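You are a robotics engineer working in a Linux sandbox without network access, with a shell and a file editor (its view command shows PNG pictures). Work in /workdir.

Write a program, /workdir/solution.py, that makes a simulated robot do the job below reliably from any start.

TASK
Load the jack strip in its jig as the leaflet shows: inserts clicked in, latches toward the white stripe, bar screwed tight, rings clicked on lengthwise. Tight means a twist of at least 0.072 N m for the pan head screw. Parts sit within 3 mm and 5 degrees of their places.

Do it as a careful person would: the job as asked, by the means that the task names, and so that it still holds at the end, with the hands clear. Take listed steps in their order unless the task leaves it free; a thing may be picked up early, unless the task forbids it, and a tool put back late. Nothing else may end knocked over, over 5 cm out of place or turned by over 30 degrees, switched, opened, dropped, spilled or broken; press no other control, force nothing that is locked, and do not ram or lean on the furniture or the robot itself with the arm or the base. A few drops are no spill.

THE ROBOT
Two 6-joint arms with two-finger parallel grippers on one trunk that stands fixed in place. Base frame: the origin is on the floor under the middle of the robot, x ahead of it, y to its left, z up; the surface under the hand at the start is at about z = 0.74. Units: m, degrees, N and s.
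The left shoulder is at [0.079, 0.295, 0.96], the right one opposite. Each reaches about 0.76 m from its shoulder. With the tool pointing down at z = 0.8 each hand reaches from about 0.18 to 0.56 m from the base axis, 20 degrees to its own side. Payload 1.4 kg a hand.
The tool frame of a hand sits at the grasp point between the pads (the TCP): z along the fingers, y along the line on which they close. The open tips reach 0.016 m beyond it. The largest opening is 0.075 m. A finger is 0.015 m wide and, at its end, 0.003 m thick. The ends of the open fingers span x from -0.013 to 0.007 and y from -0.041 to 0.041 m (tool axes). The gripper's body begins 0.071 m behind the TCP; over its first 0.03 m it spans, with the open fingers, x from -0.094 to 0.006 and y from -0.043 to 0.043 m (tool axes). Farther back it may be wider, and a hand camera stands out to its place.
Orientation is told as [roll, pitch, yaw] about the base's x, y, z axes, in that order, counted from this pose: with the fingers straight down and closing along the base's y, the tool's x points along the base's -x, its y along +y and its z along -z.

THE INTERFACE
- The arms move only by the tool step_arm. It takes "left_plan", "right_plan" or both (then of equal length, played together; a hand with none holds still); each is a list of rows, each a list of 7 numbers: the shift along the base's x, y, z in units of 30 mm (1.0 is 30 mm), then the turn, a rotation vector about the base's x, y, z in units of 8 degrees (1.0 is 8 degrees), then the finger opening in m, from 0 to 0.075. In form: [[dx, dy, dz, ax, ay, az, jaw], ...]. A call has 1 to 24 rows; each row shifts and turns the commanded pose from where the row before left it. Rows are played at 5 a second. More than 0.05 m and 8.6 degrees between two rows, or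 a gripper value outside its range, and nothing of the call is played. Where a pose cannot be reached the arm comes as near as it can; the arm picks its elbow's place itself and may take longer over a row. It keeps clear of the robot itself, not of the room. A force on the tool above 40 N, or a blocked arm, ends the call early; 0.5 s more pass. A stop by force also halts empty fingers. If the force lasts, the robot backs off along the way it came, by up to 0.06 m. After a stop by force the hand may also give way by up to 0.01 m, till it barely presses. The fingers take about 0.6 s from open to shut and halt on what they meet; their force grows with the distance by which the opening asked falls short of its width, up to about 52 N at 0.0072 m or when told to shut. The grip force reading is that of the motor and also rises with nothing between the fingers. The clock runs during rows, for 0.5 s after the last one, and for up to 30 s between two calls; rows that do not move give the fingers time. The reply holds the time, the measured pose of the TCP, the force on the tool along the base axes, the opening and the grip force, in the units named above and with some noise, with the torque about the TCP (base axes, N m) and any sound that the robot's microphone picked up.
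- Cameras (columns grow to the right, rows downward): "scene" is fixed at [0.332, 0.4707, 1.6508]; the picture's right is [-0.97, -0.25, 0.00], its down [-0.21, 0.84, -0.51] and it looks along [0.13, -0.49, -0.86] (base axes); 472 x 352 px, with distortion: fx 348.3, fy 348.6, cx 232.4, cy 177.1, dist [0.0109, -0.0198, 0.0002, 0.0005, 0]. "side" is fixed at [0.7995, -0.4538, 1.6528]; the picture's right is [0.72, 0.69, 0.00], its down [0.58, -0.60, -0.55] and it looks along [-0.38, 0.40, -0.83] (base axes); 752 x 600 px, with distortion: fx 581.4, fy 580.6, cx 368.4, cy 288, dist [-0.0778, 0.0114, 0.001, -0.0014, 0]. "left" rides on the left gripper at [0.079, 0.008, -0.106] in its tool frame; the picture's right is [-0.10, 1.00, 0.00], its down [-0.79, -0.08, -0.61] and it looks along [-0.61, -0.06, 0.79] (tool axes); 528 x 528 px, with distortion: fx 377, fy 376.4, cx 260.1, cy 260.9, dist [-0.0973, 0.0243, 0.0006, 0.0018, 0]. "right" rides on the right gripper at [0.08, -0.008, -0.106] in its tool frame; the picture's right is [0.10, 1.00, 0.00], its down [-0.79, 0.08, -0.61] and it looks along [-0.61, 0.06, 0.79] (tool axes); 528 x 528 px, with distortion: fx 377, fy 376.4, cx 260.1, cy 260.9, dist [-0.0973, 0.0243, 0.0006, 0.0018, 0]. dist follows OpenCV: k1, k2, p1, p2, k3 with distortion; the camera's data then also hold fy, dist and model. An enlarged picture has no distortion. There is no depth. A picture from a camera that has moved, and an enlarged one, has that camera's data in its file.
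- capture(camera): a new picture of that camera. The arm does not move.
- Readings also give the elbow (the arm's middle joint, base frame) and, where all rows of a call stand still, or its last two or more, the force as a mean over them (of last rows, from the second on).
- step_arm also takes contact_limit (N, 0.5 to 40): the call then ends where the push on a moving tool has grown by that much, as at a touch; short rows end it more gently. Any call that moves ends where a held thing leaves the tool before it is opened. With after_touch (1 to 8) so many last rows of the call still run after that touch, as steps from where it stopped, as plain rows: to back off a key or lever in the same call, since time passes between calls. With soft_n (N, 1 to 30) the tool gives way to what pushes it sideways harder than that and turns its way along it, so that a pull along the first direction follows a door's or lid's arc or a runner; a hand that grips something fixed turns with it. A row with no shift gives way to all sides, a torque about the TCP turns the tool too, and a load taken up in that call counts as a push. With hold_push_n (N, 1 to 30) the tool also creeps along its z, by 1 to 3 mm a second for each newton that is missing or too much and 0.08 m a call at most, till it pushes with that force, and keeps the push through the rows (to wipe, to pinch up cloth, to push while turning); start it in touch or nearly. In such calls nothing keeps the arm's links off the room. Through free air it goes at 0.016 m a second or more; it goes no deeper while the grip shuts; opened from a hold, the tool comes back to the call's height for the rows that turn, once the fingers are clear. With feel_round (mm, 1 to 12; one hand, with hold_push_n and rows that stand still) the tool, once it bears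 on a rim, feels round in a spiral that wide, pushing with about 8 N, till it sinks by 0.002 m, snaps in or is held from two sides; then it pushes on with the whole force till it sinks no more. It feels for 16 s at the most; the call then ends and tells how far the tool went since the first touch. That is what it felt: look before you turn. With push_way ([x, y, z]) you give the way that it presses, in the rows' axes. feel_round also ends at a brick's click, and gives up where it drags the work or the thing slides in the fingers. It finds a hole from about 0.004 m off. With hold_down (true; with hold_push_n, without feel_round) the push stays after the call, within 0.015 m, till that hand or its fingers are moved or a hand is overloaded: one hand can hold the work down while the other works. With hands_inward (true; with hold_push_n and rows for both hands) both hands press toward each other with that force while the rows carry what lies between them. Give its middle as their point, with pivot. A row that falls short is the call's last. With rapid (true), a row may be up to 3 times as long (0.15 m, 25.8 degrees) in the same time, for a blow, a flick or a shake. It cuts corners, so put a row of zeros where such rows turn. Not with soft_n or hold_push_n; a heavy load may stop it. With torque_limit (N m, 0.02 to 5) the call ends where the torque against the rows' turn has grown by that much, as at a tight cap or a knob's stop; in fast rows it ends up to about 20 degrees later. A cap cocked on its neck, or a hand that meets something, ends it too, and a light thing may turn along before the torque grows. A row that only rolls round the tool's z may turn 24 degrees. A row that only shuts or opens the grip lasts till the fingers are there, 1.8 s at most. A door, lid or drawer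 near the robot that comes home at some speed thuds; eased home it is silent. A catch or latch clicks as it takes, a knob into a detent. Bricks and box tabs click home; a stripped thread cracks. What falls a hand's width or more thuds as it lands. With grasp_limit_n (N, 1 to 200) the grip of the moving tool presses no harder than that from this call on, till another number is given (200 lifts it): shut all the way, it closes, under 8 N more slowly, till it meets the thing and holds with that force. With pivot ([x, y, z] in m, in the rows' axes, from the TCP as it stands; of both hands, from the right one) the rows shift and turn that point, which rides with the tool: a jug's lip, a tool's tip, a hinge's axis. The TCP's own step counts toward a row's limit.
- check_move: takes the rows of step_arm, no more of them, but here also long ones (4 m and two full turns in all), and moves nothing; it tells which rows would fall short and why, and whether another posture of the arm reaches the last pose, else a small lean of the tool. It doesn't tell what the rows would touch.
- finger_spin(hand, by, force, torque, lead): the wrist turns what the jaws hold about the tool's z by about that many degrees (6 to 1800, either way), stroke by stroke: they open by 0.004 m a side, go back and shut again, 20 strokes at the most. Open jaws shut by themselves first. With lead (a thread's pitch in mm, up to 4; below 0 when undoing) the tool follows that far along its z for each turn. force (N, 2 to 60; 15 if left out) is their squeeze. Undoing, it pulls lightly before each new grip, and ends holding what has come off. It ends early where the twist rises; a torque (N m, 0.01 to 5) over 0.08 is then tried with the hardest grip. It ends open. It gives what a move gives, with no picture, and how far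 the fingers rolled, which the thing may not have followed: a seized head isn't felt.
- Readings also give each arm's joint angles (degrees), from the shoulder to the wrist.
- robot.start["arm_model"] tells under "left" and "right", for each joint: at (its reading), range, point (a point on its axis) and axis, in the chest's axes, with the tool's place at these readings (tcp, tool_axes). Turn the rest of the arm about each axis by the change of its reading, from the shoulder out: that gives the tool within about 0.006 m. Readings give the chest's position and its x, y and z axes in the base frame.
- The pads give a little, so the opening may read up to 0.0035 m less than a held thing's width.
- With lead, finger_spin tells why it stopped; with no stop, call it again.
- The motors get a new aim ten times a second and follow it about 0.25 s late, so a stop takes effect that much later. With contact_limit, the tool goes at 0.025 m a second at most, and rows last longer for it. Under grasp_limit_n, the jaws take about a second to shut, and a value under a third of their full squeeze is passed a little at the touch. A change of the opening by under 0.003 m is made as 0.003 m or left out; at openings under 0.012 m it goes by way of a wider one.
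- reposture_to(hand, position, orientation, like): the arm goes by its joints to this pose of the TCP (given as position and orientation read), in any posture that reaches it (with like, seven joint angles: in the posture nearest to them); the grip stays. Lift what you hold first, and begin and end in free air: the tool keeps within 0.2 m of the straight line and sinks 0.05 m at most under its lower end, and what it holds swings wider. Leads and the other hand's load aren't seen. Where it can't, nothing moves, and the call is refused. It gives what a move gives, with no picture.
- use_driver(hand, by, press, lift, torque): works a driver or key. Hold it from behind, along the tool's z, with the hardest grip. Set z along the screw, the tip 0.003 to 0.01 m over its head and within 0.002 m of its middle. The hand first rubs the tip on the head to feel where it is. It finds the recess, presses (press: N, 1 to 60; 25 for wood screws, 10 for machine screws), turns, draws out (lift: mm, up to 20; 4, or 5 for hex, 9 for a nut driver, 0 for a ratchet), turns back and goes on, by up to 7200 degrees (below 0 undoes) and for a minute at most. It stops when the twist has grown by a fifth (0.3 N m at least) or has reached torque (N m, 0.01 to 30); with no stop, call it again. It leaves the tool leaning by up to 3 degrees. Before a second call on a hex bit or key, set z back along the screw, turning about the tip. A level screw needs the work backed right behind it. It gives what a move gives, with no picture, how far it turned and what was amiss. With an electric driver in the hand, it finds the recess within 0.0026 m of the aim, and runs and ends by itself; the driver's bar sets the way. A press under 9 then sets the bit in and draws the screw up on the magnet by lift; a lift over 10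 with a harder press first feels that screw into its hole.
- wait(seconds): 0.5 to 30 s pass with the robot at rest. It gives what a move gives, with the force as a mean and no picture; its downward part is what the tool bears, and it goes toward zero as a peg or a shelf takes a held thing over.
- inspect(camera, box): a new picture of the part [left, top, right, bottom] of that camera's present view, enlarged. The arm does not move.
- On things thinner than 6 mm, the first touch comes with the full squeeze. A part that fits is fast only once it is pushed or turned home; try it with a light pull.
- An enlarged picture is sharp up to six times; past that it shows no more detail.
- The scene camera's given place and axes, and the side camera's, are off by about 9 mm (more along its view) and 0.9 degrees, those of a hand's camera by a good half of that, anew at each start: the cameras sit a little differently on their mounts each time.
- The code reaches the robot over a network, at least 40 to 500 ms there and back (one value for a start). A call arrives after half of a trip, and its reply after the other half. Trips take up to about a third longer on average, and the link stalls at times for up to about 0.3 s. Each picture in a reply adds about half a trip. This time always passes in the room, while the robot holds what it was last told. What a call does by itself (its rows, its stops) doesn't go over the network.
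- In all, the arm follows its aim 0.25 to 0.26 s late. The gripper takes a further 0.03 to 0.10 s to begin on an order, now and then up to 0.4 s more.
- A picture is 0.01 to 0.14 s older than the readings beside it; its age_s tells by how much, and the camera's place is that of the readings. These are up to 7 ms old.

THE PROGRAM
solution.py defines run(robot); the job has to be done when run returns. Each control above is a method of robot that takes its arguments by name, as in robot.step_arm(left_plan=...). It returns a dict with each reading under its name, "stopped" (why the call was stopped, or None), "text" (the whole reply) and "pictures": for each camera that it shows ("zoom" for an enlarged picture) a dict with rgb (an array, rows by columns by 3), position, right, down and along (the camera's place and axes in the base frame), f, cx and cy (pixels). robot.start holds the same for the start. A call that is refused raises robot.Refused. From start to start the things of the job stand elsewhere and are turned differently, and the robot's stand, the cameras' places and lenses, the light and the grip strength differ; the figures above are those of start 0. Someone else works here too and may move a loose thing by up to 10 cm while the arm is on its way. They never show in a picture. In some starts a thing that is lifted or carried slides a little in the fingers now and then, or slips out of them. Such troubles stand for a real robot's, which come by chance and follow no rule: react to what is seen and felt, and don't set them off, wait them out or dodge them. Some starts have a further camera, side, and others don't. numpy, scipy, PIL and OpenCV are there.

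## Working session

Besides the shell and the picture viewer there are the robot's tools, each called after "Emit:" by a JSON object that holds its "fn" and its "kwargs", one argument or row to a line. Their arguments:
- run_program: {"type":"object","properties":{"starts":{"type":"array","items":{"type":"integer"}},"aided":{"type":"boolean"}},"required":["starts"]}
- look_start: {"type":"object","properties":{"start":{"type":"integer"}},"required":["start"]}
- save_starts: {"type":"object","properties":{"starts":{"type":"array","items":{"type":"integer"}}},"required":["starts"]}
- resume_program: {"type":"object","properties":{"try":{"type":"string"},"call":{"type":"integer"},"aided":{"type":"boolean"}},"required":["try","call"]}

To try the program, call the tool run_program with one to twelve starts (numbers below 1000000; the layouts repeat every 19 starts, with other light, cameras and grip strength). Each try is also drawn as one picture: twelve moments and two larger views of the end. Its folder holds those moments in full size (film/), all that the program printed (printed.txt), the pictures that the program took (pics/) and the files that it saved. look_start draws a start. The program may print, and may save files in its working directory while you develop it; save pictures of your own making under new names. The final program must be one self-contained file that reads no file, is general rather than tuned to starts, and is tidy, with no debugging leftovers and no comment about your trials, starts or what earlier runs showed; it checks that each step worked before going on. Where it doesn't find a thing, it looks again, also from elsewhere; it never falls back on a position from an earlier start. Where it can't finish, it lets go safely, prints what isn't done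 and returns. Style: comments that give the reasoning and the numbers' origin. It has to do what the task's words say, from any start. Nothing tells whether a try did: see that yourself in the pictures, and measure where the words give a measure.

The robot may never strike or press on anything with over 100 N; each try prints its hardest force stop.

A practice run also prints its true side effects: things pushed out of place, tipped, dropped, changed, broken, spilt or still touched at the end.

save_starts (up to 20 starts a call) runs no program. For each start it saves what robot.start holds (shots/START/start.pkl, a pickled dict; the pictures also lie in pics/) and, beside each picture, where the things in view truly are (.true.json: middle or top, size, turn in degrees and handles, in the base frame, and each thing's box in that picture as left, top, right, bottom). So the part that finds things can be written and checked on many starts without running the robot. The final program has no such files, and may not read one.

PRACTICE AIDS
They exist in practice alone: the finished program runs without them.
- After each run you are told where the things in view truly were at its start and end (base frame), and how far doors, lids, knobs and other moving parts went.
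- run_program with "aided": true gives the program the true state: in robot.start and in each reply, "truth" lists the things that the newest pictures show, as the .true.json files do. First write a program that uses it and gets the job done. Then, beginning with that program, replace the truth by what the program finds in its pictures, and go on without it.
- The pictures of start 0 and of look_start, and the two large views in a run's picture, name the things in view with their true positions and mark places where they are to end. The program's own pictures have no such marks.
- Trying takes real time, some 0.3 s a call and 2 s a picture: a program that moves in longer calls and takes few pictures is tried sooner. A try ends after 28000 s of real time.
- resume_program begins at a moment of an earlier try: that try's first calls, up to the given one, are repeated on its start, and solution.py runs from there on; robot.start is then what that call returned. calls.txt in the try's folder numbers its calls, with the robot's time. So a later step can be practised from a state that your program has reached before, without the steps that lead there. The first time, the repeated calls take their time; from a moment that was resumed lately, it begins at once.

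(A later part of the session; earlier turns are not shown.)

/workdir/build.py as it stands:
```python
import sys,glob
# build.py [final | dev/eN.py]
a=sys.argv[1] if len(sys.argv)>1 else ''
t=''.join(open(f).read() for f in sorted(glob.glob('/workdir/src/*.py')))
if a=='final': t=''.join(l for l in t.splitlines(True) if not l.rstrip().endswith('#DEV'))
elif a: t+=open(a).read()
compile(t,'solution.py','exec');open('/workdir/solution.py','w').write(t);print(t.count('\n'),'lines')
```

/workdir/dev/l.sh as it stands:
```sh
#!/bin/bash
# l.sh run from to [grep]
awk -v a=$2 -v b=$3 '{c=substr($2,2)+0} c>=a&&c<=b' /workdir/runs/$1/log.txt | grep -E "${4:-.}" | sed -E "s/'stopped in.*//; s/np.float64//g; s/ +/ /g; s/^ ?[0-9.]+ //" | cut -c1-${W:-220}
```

Emit:
{"fn": "run_program", "kwargs": {
  "starts": [76,75,72,65,59,67],
  "aided": true
}}

```text
start 76: the program ran to its end; ended at 527 s after 275 calls; force stops 0; side effects: none; picture: runs/031_start76/film.png
truly, at the start (base frame, m): cable support bar middle [0.46, 0.203, 0.746], turned 1.0 degrees; blue data jack middle [0.405, 0.258, 0.755], turned -94.0 degrees; yellow phone jack middle [0.41, -0.199, 0.755], turned -84.0 degrees; white coax coupler middle [0.541, 0.343, 0.757], turned -69.0 degrees; blue data jack middle [0.368, -0.307, 0.755], turned 1.0 degrees; green fiber coupler middle [0.481, -0.373, 0.756], turned -111.0 degrees; red alarm jack middle [0.443, 0.278, 0.755], turned 86.0 degrees; blue data jack middle [0.375, 0.334, 0.755], turned -137.0 degrees; white coax coupler middle [0.664, -0.112, 0.757], turned -57.0 degrees; yellow phone jack middle [0.436, -0.318, 0.755], turned 7.0 degrees; green fiber coupler middle [0.555, -0.288, 0.756], turned -84.0 degrees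; pan head screw middle [0.6, 0.36, 0.757], turned -90.0 degrees; orange cable ring middle [0.6, -0.245, 0.762], turned 0.0 degrees; pan head screw middle [0.6, 0.31, 0.757], turned -90.0 degrees; orange cable ring middle [0.6, -0.295, 0.762], turned 0.0 degrees; jack strip middle [0.505, 0.0, 0.784], turned -90.0 degrees
truly, at the end (base frame, m): cable support bar middle [0.505, 0.0, 0.81], turned -90.0 degrees; blue data jack middle [0.405, 0.258, 0.755], turned -94.0 degrees; yellow phone jack middle [0.41, -0.199, 0.755], turned -84.0 degrees; white coax coupler middle [0.541, 0.343, 0.757], turned -69.0 degrees; blue data jack middle [0.368, -0.307, 0.755], turned 1.0 degrees; green fiber coupler middle [0.481, -0.373, 0.756], turned -111.0 degrees; red alarm jack middle [0.443, 0.278, 0.755], turned 86.0 degrees; blue data jack middle [0.375, 0.334, 0.755], turned -137.0 degrees; white coax coupler middle [0.664, -0.112, 0.757], turned -57.0 degrees; yellow phone jack middle [0.436, -0.318, 0.755], turned 7.0 degrees; green fiber coupler middle [0.555, -0.288, 0.756], turned -84.0 degrees; pan head screw middle [0.505, 0.112, 0.809], turned -136.0 degrees; orange cable ring middle [0.6, -0.245, 0.762], turned 0.0 degrees; pan head screw middle [0.505, -0.112, 0.809], turned 136.0 degrees; orange cable ring middle [0.6, -0.295, 0.762], turned 0.0 degrees

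start 75: the program ran to its end; ended at 1051 s after 416 calls; force stops 0; side effects: none; picture: runs/031_start75/film.png
truly, at the start (base frame, m): cable support bar middle [0.489, 0.23, 0.746], turned -6.0 degrees; blue data jack middle [0.429, 0.294, 0.755], turned -100.0 degrees; yellow phone jack middle [0.534, -0.227, 0.755], turned -104.0 degrees; white coax coupler middle [0.541, 0.352, 0.757], turned -83.0 degrees; blue data jack middle [0.354, -0.261, 0.755], turned 11.0 degrees; green fiber coupler middle [0.398, -0.317, 0.756], turned -112.0 degrees; red alarm jack middle [0.482, 0.279, 0.755], turned 94.0 degrees; blue data jack middle [0.548, 0.28, 0.755], turned -111.0 degrees; white coax coupler middle [0.583, -0.132, 0.757], turned -105.0 degrees; yellow phone jack middle [0.49, -0.316, 0.755], turned -12.0 degrees; green fiber coupler middle [0.549, -0.302, 0.756], turned -91.0 degrees; pan head screw middle [0.6, 0.36, 0.757], turned -90.0 degrees; orange cable ring middle [0.6, -0.245, 0.762], turned 0.0 degrees; pan head screw middle [0.6, 0.31, 0.757], turned -90.0 degrees; orange cable ring middle [0.6, -0.295, 0.762], turned 0.0 degrees; cross screwdriver middle [0.603, -0.429, 0.755], turned -3.0 degrees
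truly, at the end (base frame, m): cable support bar middle [0.505, -0.001, 0.81], turned -90.0 degrees; blue data jack middle [0.429, 0.294, 0.755], turned -100.0 degrees; yellow phone jack middle [0.534, -0.227, 0.755], turned -104.0 degrees; white coax coupler middle [0.541, 0.352, 0.757], turned -83.0 degrees; blue data jack middle [0.354, -0.261, 0.755], turned 11.0 degrees; green fiber coupler middle [0.398, -0.317, 0.756], turned -112.0 degrees; red alarm jack middle [0.482, 0.279, 0.755], turned 94.0 degrees; blue data jack middle [0.548, 0.28, 0.755], turned -111.0 degrees; white coax coupler middle [0.583, -0.132, 0.757], turned -105.0 degrees; yellow phone jack middle [0.49, -0.316, 0.755], turned -12.0 degrees; green fiber coupler middle [0.549, -0.302, 0.756], turned -91.0 degrees; pan head screw middle [0.505, -0.113, 0.809], turned 166.0 degrees; orange cable ring middle [0.6, -0.245, 0.762], turned 0.0 degrees; pan head screw middle [0.505, 0.111, 0.809], turned -179.0 degrees; orange cable ring middle [0.6, -0.295, 0.762], turned 0.0 degrees; cross screwdriver middle [0.603, -0.429, 0.755], turned -3.0 degrees
the left screw: it has to be taken in another grip
the right screw: it is no longer where it was seen

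start 72: the program ran to its end; ended at 499 s after 266 calls; force stops 0; side effects: none; picture: runs/031_start72/film.png
truly, at the start (base frame, m): cable support bar middle [0.571, 0.192, 0.746], turned -18.0 degrees; blue data jack middle [0.363, 0.266, 0.755], turned -94.0 degrees; yellow phone jack middle [0.465, -0.193, 0.755], turned -67.0 degrees; white coax coupler middle [0.519, 0.377, 0.757], turned -88.0 degrees; blue data jack middle [0.387, -0.155, 0.755], turned 33.0 degrees; green fiber coupler middle [0.356, -0.276, 0.756], turned -100.0 degrees; red alarm jack middle [0.467, 0.27, 0.755], turned 54.0 degrees; blue data jack middle [0.502, 0.336, 0.755], turned -123.0 degrees; white coax coupler middle [0.549, -0.198, 0.757], turned -90.0 degrees; yellow phone jack middle [0.434, -0.367, 0.755], turned -28.0 degrees; green fiber coupler middle [0.539, -0.299, 0.756], turned -124.0 degrees; pan head screw middle [0.6, 0.36, 0.757], turned -90.0 degrees; orange cable ring middle [0.6, -0.245, 0.762], turned 0.0 degrees; pan head screw middle [0.6, 0.31, 0.757], turned -90.0 degrees; orange cable ring middle [0.6, -0.295, 0.762], turned 0.0 degrees; cross screwdriver middle [0.667, -0.422, 0.755], turned -22.0 degrees
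truly, at the end (base frame, m): cable support bar middle [0.505, 0.0, 0.81], turned -90.0 degrees; blue data jack middle [0.363, 0.266, 0.755], turned -94.0 degrees; yellow phone jack middle [0.465, -0.193, 0.755], turned -67.0 degrees; white coax coupler middle [0.519, 0.377, 0.757], turned -88.0 degrees; blue data jack middle [0.387, -0.155, 0.755], turned 33.0 degrees; green fiber coupler middle [0.356, -0.276, 0.756], turned -100.0 degrees; red alarm jack middle [0.467, 0.27, 0.755], turned 54.0 degrees; blue data jack middle [0.502, 0.336, 0.755], turned -123.0 degrees; white coax coupler middle [0.549, -0.198, 0.757], turned -90.0 degrees; yellow phone jack middle [0.434, -0.367, 0.755], turned -28.0 degrees; green fiber coupler middle [0.539, -0.299, 0.756], turned -124.0 degrees; pan head screw middle [0.505, 0.111, 0.809], turned -146.0 degrees; orange cable ring middle [0.6, -0.245, 0.762], turned 0.0 degrees; pan head screw middle [0.505, -0.113, 0.809], turned 165.0 degrees; orange cable ring middle [0.6, -0.295, 0.762], turned 0.0 degrees

start 65: the program ran to its end; ended at 430 s after 278 calls; force stops 0; side effects: none; picture: runs/031_start65/film.png
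truly, at the start (base frame, m): cable support bar middle [0.528, 0.209, 0.746], turned -7.0 degrees; blue data jack middle [0.366, 0.177, 0.755], turned -77.0 degrees; yellow phone jack middle [0.597, -0.125, 0.755], turned -57.0 degrees; white coax coupler middle [0.533, 0.35, 0.757], turned -103.0 degrees; blue data jack middle [0.355, -0.296, 0.755], turned 16.0 degrees; green fiber coupler middle [0.441, -0.35, 0.756], turned -95.0 degrees; red alarm jack middle [0.548, 0.313, 0.755], turned 88.0 degrees; blue data jack middle [0.358, 0.279, 0.755], turned -91.0 degrees; white coax coupler middle [0.41, -0.109, 0.757], turned -56.0 degrees; yellow phone jack middle [0.509, -0.242, 0.755], turned 4.0 degrees; green fiber coupler middle [0.548, -0.247, 0.756], turned -76.0 degrees; pan head screw middle [0.6, 0.36, 0.757], turned -90.0 degrees; orange cable ring middle [0.6, -0.245, 0.762], turned 0.0 degrees; pan head screw middle [0.6, 0.31, 0.757], turned -90.0 degrees; orange cable ring middle [0.6, -0.295, 0.762], turned 0.0 degrees
truly, at the end (base frame, m): cable support bar middle [0.505, 0.001, 0.81], turned -90.0 degrees; blue data jack middle [0.366, 0.177, 0.755], turned -77.0 degrees; yellow phone jack middle [0.597, -0.125, 0.755], turned -57.0 degrees; white coax coupler middle [0.533, 0.35, 0.757], turned -103.0 degrees; blue data jack middle [0.355, -0.296, 0.755], turned 16.0 degrees; green fiber coupler middle [0.441, -0.35, 0.756], turned -95.0 degrees; red alarm jack middle [0.548, 0.313, 0.755], turned 88.0 degrees; blue data jack middle [0.358, 0.279, 0.755], turned -91.0 degrees; white coax coupler middle [0.41, -0.109, 0.757], turned -56.0 degrees; yellow phone jack middle [0.509, -0.242, 0.755], turned 4.0 degrees; green fiber coupler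 middle [0.548, -0.247, 0.756], turned -76.0 degrees; pan head screw middle [0.505, 0.112, 0.809], turned 105.0 degrees; orange cable ring middle [0.6, -0.245, 0.762], turned 0.0 degrees; pan head screw middle [0.504, -0.112, 0.809], turned 121.0 degrees; orange cable ring middle [0.6, -0.295, 0.762], turned 0.0 degrees

start 59: the program ran to its end; ended at 464 s after 321 calls; force stops 0; side effects: none; picture: runs/031_start59/film.png
truly, at the start (base frame, m): cable support bar middle [0.519, 0.194, 0.746], turned 16.0 degrees; blue data jack middle [0.452, 0.286, 0.755], turned -56.0 degrees; yellow phone jack middle [0.437, -0.252, 0.755], turned -42.0 degrees; white coax coupler middle [0.536, 0.346, 0.757], turned -77.0 degrees; blue data jack middle [0.495, -0.26, 0.755], turned 11.0 degrees; green fiber coupler middle [0.341, -0.252, 0.756], turned -112.0 degrees; red alarm jack middle [0.507, 0.267, 0.755], turned 71.0 degrees; blue data jack middle [0.489, 0.345, 0.755], turned -136.0 degrees; white coax coupler middle [0.609, -0.145, 0.757], turned -90.0 degrees; yellow phone jack middle [0.466, -0.348, 0.755], turned -8.0 degrees; green fiber coupler middle [0.548, -0.199, 0.756], turned -106.0 degrees; pan head screw middle [0.6, 0.36, 0.757], turned -90.0 degrees; orange cable ring middle [0.6, -0.245, 0.762], turned 0.0 degrees; pan head screw middle [0.6, 0.31, 0.757], turned -90.0 degrees; orange cable ring middle [0.6, -0.295, 0.762], turned 0.0 degrees; cross screwdriver middle [0.584, -0.434, 0.755], turned -20.0 degrees
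truly, at the end (base frame, m): cable support bar middle [0.505, 0.0, 0.81], turned -90.0 degrees; blue data jack middle [0.452, 0.286, 0.755], turned -56.0 degrees; yellow phone jack middle [0.437, -0.252, 0.755], turned -42.0 degrees; white coax coupler middle [0.536, 0.346, 0.757], turned -77.0 degrees; blue data jack middle [0.495, -0.26, 0.755], turned 11.0 degrees; green fiber coupler middle [0.341, -0.252, 0.756], turned -112.0 degrees; red alarm jack middle [0.507, 0.267, 0.755], turned 71.0 degrees; blue data jack middle [0.489, 0.345, 0.755], turned -136.0 degrees; white coax coupler middle [0.609, -0.145, 0.757], turned -90.0 degrees; yellow phone jack middle [0.466, -0.348, 0.755], turned -8.0 degrees; green fiber coupler middle [0.548, -0.199, 0.756], turned -106.0 degrees; pan head screw middle [0.505, 0.112, 0.809], turned -59.0 degrees; orange cable ring middle [0.6, -0.245, 0.762], turned 0.0 degrees; pan head screw middle [0.505, -0.112, 0.809], turned -180.0 degrees; orange cable ring middle [0.6, -0.295, 0.762], turned 0.0 degrees; cross screwdriver middle [0.584, -0.434, 0.755], turned -20.0 degrees

start 67: the program ran to its end; ended at 590 s after 323 calls; force stops 0; side effects: none; picture: runs/031_start67/film.png
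truly, at the start (base frame, m): cable support bar middle [0.564, 0.213, 0.746], turned 2.0 degrees; blue data jack middle [0.481, 0.255, 0.755], turned -120.0 degrees; yellow phone jack middle [0.373, -0.193, 0.755], turned -69.0 degrees; white coax coupler middle [0.425, 0.336, 0.757], turned -53.0 degrees; blue data jack middle [0.478, -0.21, 0.755], turned 37.0 degrees; green fiber coupler middle [0.347, -0.276, 0.756], turned -101.0 degrees; red alarm jack middle [0.547, 0.302, 0.755], turned 85.0 degrees; blue data jack middle [0.491, 0.298, 0.755], turned -143.0 degrees; white coax coupler middle [0.42, -0.147, 0.757], turned -73.0 degrees; yellow phone jack middle [0.54, -0.346, 0.755], turned 9.0 degrees; green fiber coupler middle [0.412, -0.313, 0.756], turned -58.0 degrees; pan head screw middle [0.6, 0.36, 0.757], turned -90.0 degrees; orange cable ring middle [0.6, -0.245, 0.762], turned 0.0 degrees; pan head screw middle [0.6, 0.31, 0.757], turned -90.0 degrees; orange cable ring middle [0.6, -0.295, 0.762], turned 0.0 degrees
truly, at the end (base frame, m): cable support bar middle [0.505, 0.0, 0.81], turned -90.0 degrees; blue data jack middle [0.481, 0.255, 0.755], turned -120.0 degrees; yellow phone jack middle [0.373, -0.193, 0.755], turned -69.0 degrees; white coax coupler middle [0.425, 0.336, 0.757], turned -53.0 degrees; blue data jack middle [0.478, -0.21, 0.755], turned 37.0 degrees; green fiber coupler middle [0.347, -0.276, 0.756], turned -101.0 degrees; red alarm jack middle [0.547, 0.302, 0.755], turned 85.0 degrees; blue data jack middle [0.491, 0.298, 0.755], turned -143.0 degrees; white coax coupler middle [0.42, -0.147, 0.757], turned -73.0 degrees; yellow phone jack middle [0.54, -0.346, 0.755], turned 9.0 degrees; green fiber coupler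 middle [0.412, -0.313, 0.756], turned -58.0 degrees; pan head screw middle [0.505, 0.112, 0.809], turned -70.0 degrees; orange cable ring middle [0.6, -0.245, 0.762], turned 0.0 degrees; pan head screw middle [0.505, -0.112, 0.809], turned -105.0 degrees; orange cable ring middle [0.6, -0.295, 0.762], turned 0.0 degrees
the bar: it missed its pockets
```

```bash
cd /workdir/dev; for s in 76 75 72 65 59 67; do echo == $s; W=125 ./l.sh 031_start$s 100 640 'STEP.*screw|TROUBLE|take screw|over |leaving|fit side.*screw' | sed -n '/STEP the left/,$p' | sed -E 's/fit side (p[0-9]+) screw \[ ?([-0-9.]+ [-0-9.]+ [-0-9.]+)[^]]*\]/\1 (\2)/' ; done
```

```text
== 76
c121 STEP the left screw 0
c121 take screw 1.94 left 9.00 [ -0. 5. 120.]
c150 leaving [(13.866005272934943)]
c164 p90 (1.7 112.4 43.6) 0.60 [ 0.06 -0.32 -0.51 0.71 -1.69 0.09]
c169 p96 (0.7 111.8 42.9) 0.59 [ 0.06 -0.06 -0.21 1.45 -0.67 0.16]
c174 p102 (1.6 111.9 42.6) 0.58 [-0.07 -0.2 -0.35 0.79 -0.2 -0.01]
c179 p108 (0.9 112.2 42.5) 0.59 [ 0.01 -0.05 -0.31 1.48 -0.65 0.02]
c184 p114 (0.4 112.6 41.6) 0.61 [-0.16 -0.22 -0.28 0.45 0.09 -0.04]
c189 p120 (-0.9 113. 40.2) 0.57 [-0.14 0.18 -0.13 1.89 -0.44 0.03]
c195 p126 (-1.4 111.7 36.8) 0.58 [-0.16 -0.11 -0.21 0.6 -0.16 0.12]
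c195 over [-1.22 -0.17 3.08 -0.19 -0.19 0.1 ]
c200 p132 (0.1 111.8 34.3) 0.62 [-0.04 -0.11 -0.17 0.07 0.19 0.07]
c200 over [ 0.19 -0.05 0.51 -0.51 -0.29 0.24]
c212 STEP the right screw 0
c212 take screw 10.74 left 9.00 [ -0. -35. 74.]
c224 leaving [(9.696978383689096)]
c231 p146 (-1.6 -106.5 44.2) 0.50 [ 0.21 0.18 0.43 -0.13 -0.12 -0.1 ]
c245 p161 (-1.3 -112. 41.3) 0.39 [ 0.71 -0.76 -0.25 0.24 0.08 -0. ]
c250 p167 (0.5 -112.8 42.6) 0.41 [ 1.2 -1.21 -0.31 0.06 0.07 0.01]
c255 p173 (-0.4 -110.8 34.) 0.00 [0. 0. 0. 0. 0. 0.]
c255 over [-0.39 1.2 0.08 0.31 0.12 -0.05]
== 75
c133 STEP the left screw 0
c133 take screw 3.25 left 9.00 [ 0. 10. -105.]
c159 leaving [(inf)]
c168 TROUBLE it has to be taken in another grip
c168 STEP the left screw 1
c239 take screw 3.72 left 9.00 [ 0. -20. -15.]
c251 leaving [(13.51980514639505)]
c274 p158 (-1.8 110.3 41.8) 0.36 [-0.57 -0.04 -0.63 0.71 -1.52 -0. ]
c279 p164 (-2. 110.7 41.3) 0.35 [-0.64 0.06 -0.4 1.44 0.38 -0.04]
c284 p170 (0.3 110. 42.) 0.48 [ 0.1 -0.14 -0.13 0.97 0.01 0.06]
c289 p176 (0.8 111.1 42.) 0.45 [0.3 0.01 0.35 0.67 0.35 0. ]
c294 p182 (-0.2 112.8 42.4) 0.35 [-0.82 0.78 0.24 0.14 0.97 0. ]
c299 p188 (-0.2 112.1 34.5) 0.51 [ 0.08 0.23 0.32 -0.48 -0.14 0.02]
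c299 over [-0.29 -0.07 0.26 0.27 -0.1 -0.04]
c313 STEP the right screw 0
c328 take screw 47.39 right 9.00 [ -1. 18. 141.]
c333 TROUBLE it is no longer where it was seen
c333 STEP the right screw 1
c368 take screw 27.68 right 9.00 [ -0. -39. -22.]
c379 leaving [(3.5476299552187176), (41.12861210948769)]
c393 p226 (-1. -112. 43.4) 0.43 [-0.67 0.39 -0.8 -0.77 0.88 -0.07]
c398 p232 (0.2 -111.8 33.7) 0.43 [-0.02 0.53 -0.45 -0.28 -0.02 0.1 ]
c398 over [ 0.19 -0.35 0.15 -0.54 -0.62 -0.35]
== 72
c122 STEP the left screw 0
c122 take screw 3.88 left 9.00 [ -0. 10. 119.]
c141 leaving [(4.830125965617464)]
c158 p96 (-0.2 112.8 40.3) 0.56 [-0.38 -0.04 -0.79 1.67 -0.67 0.02]
c163 p102 (1.5 112.4 40.9) 0.58 [-0.17 -0.33 -0.44 0.35 -0.46 0.05]
c168 p108 (0.8 112.8 40.3) 0.57 [-0.1 -0.02 -0.4 1.36 -0.93 0.04]
c173 p114 (1.3 112.1 41.6) 0.57 [-0.14 -0.31 -0.45 0.1 -0.01 0.06]
c178 p120 (-0.2 112.5 40.6) 0.60 [ 0.07 0.02 -0.26 1.43 -0.76 0.04]
c183 p126 (-0.4 111.7 35.8) 0.57 [-0.39 -0.28 -0.69 0.81 -0.37 0.01]
c183 over [-0.06 0.04 2.42 -0.55 0.06 -0.05]
c188 p132 (-0.7 111.7 35.1) 0.57 [-0.12 -0.29 -0.43 0.8 -0.69 0.01]
c188 over [-0.56 0.04 1.51 -0.56 0.06 -0.12]
c200 STEP the right screw 0
c200 take screw 11.10 left 9.00 [ -0. -35. 60.]
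c211 leaving [(8.021964612341598)]
c218 p146 (-3.1 -108.9 43.2) 0.47 [ 0.83 -0.41 0.19 -0.03 0.05 -0.01]
c226 p155 (-0.5 -110.9 41.) 0.51 [ 0.84 -0.53 0.05 0.05 0.08 -0.01]
c231 p161 (1.3 -112.3 42.6) 0.48 [ 0.98 -0.79 -0.08 0.14 0.14 -0. ]
c236 p167 (3.9 -113.8 38.8) 0.41 [ 0.82 -0.82 -0.27 0.1 0.2 -0.01]
c236 over [ 2.98 -0.94 5.02 -0.45 -0.42 0.15]
c241 p173 (1.2 -111.3 36.3) 0.52 [ 0.5 -0.07 0.29 0.03 0.03 -0.02]
c241 over [ 0.79 0.74 2.08 0.1 -0.05 -0.26]
c246 p179 (-0.6 -111.4 33.5) 0.00 [0. 0. 0. 0. 0. 0.]
c246 over [-0.61 0.59 -0.53 0.02 0.13 -0.32]
== 65
c128 STEP the left screw 0
c128 take screw 1.53 left 9.00 [ 0. 5. -105.]
c150 leaving [(7.811423581926557)]
c165 p100 (-0.8 112.2 42.4) 0.55 [-0.96 -0.4 -1.18 1.21 -0.37 0.07]
c170 p106 (-0.6 111.1 34.9) 0.50 [-0.45 -0.36 -0.71 1.15 -0.01 -0.1 ]
c170 over [-0.1 -0.58 1.71 -0.42 0.64 0.34]
c175 p112 (-0.6 111. 34.9) 0.49 [-0.62 -0.24 -0.75 1.09 -0.2 -0.06]
c175 over [-0.08 -0.62 1.66 -0.44 0.76 0.24]
c180 p118 (-0.6 111. 34.8) 0.49 [-0.53 -0.3 -0.73 1.16 -0.07 -0.07]
c180 over [-0.05 -0.72 1.53 -0.86 0.6 0. ]
c192 STEP the right screw 0
c192 take screw 10.45 left 9.00 [ -0. -35. 74.]
c205 leaving [(6.950201182091296)]
c213 p132 (2.2 -105.6 42.3) 0.45 [ 0.61 0.07 0.59 0.21 0.29 -0.01]
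c224 p144 (-1.1 -111.6 46.1) 0.41 [-0.08 0.67 0.73 -0.34 0.1 0.02]
c229 p150 (-1.5 -111.5 40.5) 0.37 [-0.19 0.45 0.37 -0.1 0.14 -0.01]
c234 p156 (-1.6 -112.4 40.2) 0.27 [-0.48 -0.12 -0.49 1.1 0.2 0.05]
c239 p162 (1. -113.4 45.6) 0.44 [-0.02 0.42 0.5 -0.29 -0.16 0.04]
c244 p168 (-2. -110.4 38.4) 0.35 [ 0.49 -0.42 -0.05 0.15 -0.2 0.01]
c252 p177 (-1.7 -111.1 38.9) 0.44 [0.1 0.24 0.37 0.13 0.12 0. ]
c258 p183 (-0.2 -111.5 34.1) 0.36 [ 0.2 -0.25 -0.13 0.14 0.16 0.03]
c258 over [-0.39 0.74 0.56 -0.07 0.14 -0.25]
== 59
c134 STEP the left screw 0
c134 take screw 1.19 left 9.00 [ 0. 0. -106.]
c155 leaving [(7.494723579839629)]
c169 p110 (23.7 98.7 44.8) 0.64 [ 0.78 0.62 1.36 -0.1 0.08 -0.02]
c184 p125 (-5.7 118.1 44.3) 0.56 [-0.44 0.28 0.06 -0.02 -0.01 0.01]
c189 p131 (-3.2 114.7 44.7) 0.42 [ 0.56 -0.19 0.19 0.09 0.18 -0.01]
c197 p140 (17.1 102.4 36.) 0.00 [0. 0. 0. 0. 0. 0.]
c202 p146 (22.8 107.1 42.6) 0.00 [0. 0. 0. 0. 0. 0.]
c211 p155 (1.3 115.9 38.9) 0.00 [0. 0. 0. 0. 0. 0.]
c211 over [ 1.27 3.8 4.89 0.17 -0.37 0.21]
c216 p161 (1.7 113.1 38.6) 0.00 [0. 0. 0. 0. 0. 0.]
c216 over [ 1.72 1.06 4.56 0.15 -0.4 0.1 ]
c221 p167 (0.2 112.7 35.) 0.00 [0. 0. 0. 0. 0. 0.]
c221 over [ 0.32 0.72 0.93 0.67 -0.26 -0.13]
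c233 STEP the right screw 0
c233 take screw 9.66 left 9.00 [ 0. -35. 0.]
c246 leaving [(12.67024522076968)]
c253 p181 (-0.5 -106.5 43.2) 0.43 [ 0.47 -0.48 -0.19 1.4 -0.01 -0. ]
c261 p190 (-1.5 -110.5 41.3) 0.40 [ 0.57 -0.63 -0.28 1.42 -0.4 -0.08]
c272 p202 (-1.8 -111.5 39.7) 0.44 [ 0.29 -0.66 -0.46 0.48 0.56 -0.03]
c277 p208 (1.2 -113.8 45.) 0.42 [ 0.26 -0.62 -0.25 -0.86 0.79 -0.03]
c282 p214 (-1.6 -111.7 38.5) 0.48 [ 0.35 -0.54 -0.32 0.53 -0.01 -0.02]
c290 p223 (-1.5 -111.7 37.9) 0.45 [ 0.26 -0.39 -0.19 1.49 -0.41 -0.04]
c295 p229 (1.4 -113.8 44.1) 0.44 [ 0.47 -0.69 -0.35 1.18 -0.11 0.01]
c301 p235 (0.1 -111.7 33.1) 0.38 [ 0.23 -0.45 -0.33 0.66 0.27 0.08]
c301 over [-0. 0.75 -0.55 -0.04 -0.04 0.11]
== 67
c179 STEP the left screw 0
c179 take screw 2.81 left 9.00 [ -0. 10. 120.]
c206 leaving [(4.544832333045679)]
c220 p155 (0. 110.9 42.6) 0.45 [-0.59 -0.03 -0.54 1.39 -0.49 -0.08]
c225 p161 (-1.6 112. 38.2) 0.55 [ 0.02 -0.15 0.03 0.89 -0.21 0.09]
c230 p167 (1.3 111.6 43.2) 0.53 [-0.08 -0.05 -0.08 1.25 -0.76 0.01]
c235 p173 (-0.6 112.3 41.5) 0.49 [-0.18 -0.01 -0.08 1.63 0.11 -0.1 ]
c240 p179 (-0.5 111.5 36.) 0.52 [ 0.07 -0.38 -0.27 1.49 0.02 0.05]
c240 over [-0.89 0.51 2.66 0.21 -0.42 0.14]
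c245 p185 (0.5 112. 33.9) 0.51 [ 0.23 -0.65 -0.44 1.52 -0.37 0.03]
c245 over [ 0.22 0.66 0.3 -0.24 -0.39 0.17]
c257 STEP the right screw 0
c257 take screw 11.35 left 9.00 [ 0. -35. -45.]
c268 leaving [(10.759599689508692)]
c275 p199 (-0.9 -107.8 44.3) 0.21 [-0.18 0.32 0.2 0. 0. -0.01]
c283 p208 (0.4 -111.1 45.1) 0.18 [-0.27 0.09 -0.14 -0.03 -0.1 0. ]
c288 p214 (0.9 -112.1 41.2) 0.30 [ 0.81 -0.92 -0.29 0.49 0.57 0.01]
c293 p220 (0.5 -112.4 40.9) 0.32 [ 0.63 -0.79 -0.3 0.29 0.37 -0. ]
c298 p226 (1.3 -113.7 37.9) 0.35 [ 0.39 -0.59 -0.29 0.06 0.01 -0.01]
c298 over [ 0.94 -1.1 4.36 -0.36 -0.03 0.1 ]
c303 p232 (-1.3 -109.8 33.6) 0.22 [-0.72 0.49 -0.05 -0.07 -0.15 0.06]
c303 over [-0.62 1.67 -0.39 -0.07 0.04 0.21]
```

```bash
cd /workdir && cp old/final_030.py solution.py && python3 build.py final && cmp solution.py old/final_030.py && echo same && wc solution.py src/* && ls
```

```text
2226 lines
same
  2226  14641 116939 solution.py
    24    179   1011 src/00_head.py
    34    296   2596 src/05_dev.py
    74    228   2010 src/10_geometry.py
   132    821   6563 src/20_shapes.py
   180   1481  10100 src/30_parts.py
   214   1438  12036 src/40_vision.py
    44    308   2562 src/45_colours.py
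   259   1479  13564 src/50_arm.py
    86    460   4043 src/60_ground.py
   337   2336  19018 src/70_bench.py
   111    904   6553 src/80_plans.py
   349   2374  19579 src/85_hands.py
   446   2934  23242 src/90_job.py
    19     76    697 src/95_run.py
  4535  29955 240513 total
build.py
dev
e.py
ed.py
mont.py
old
pics
runs
shots
solution.py
src
start0
tr.py
```

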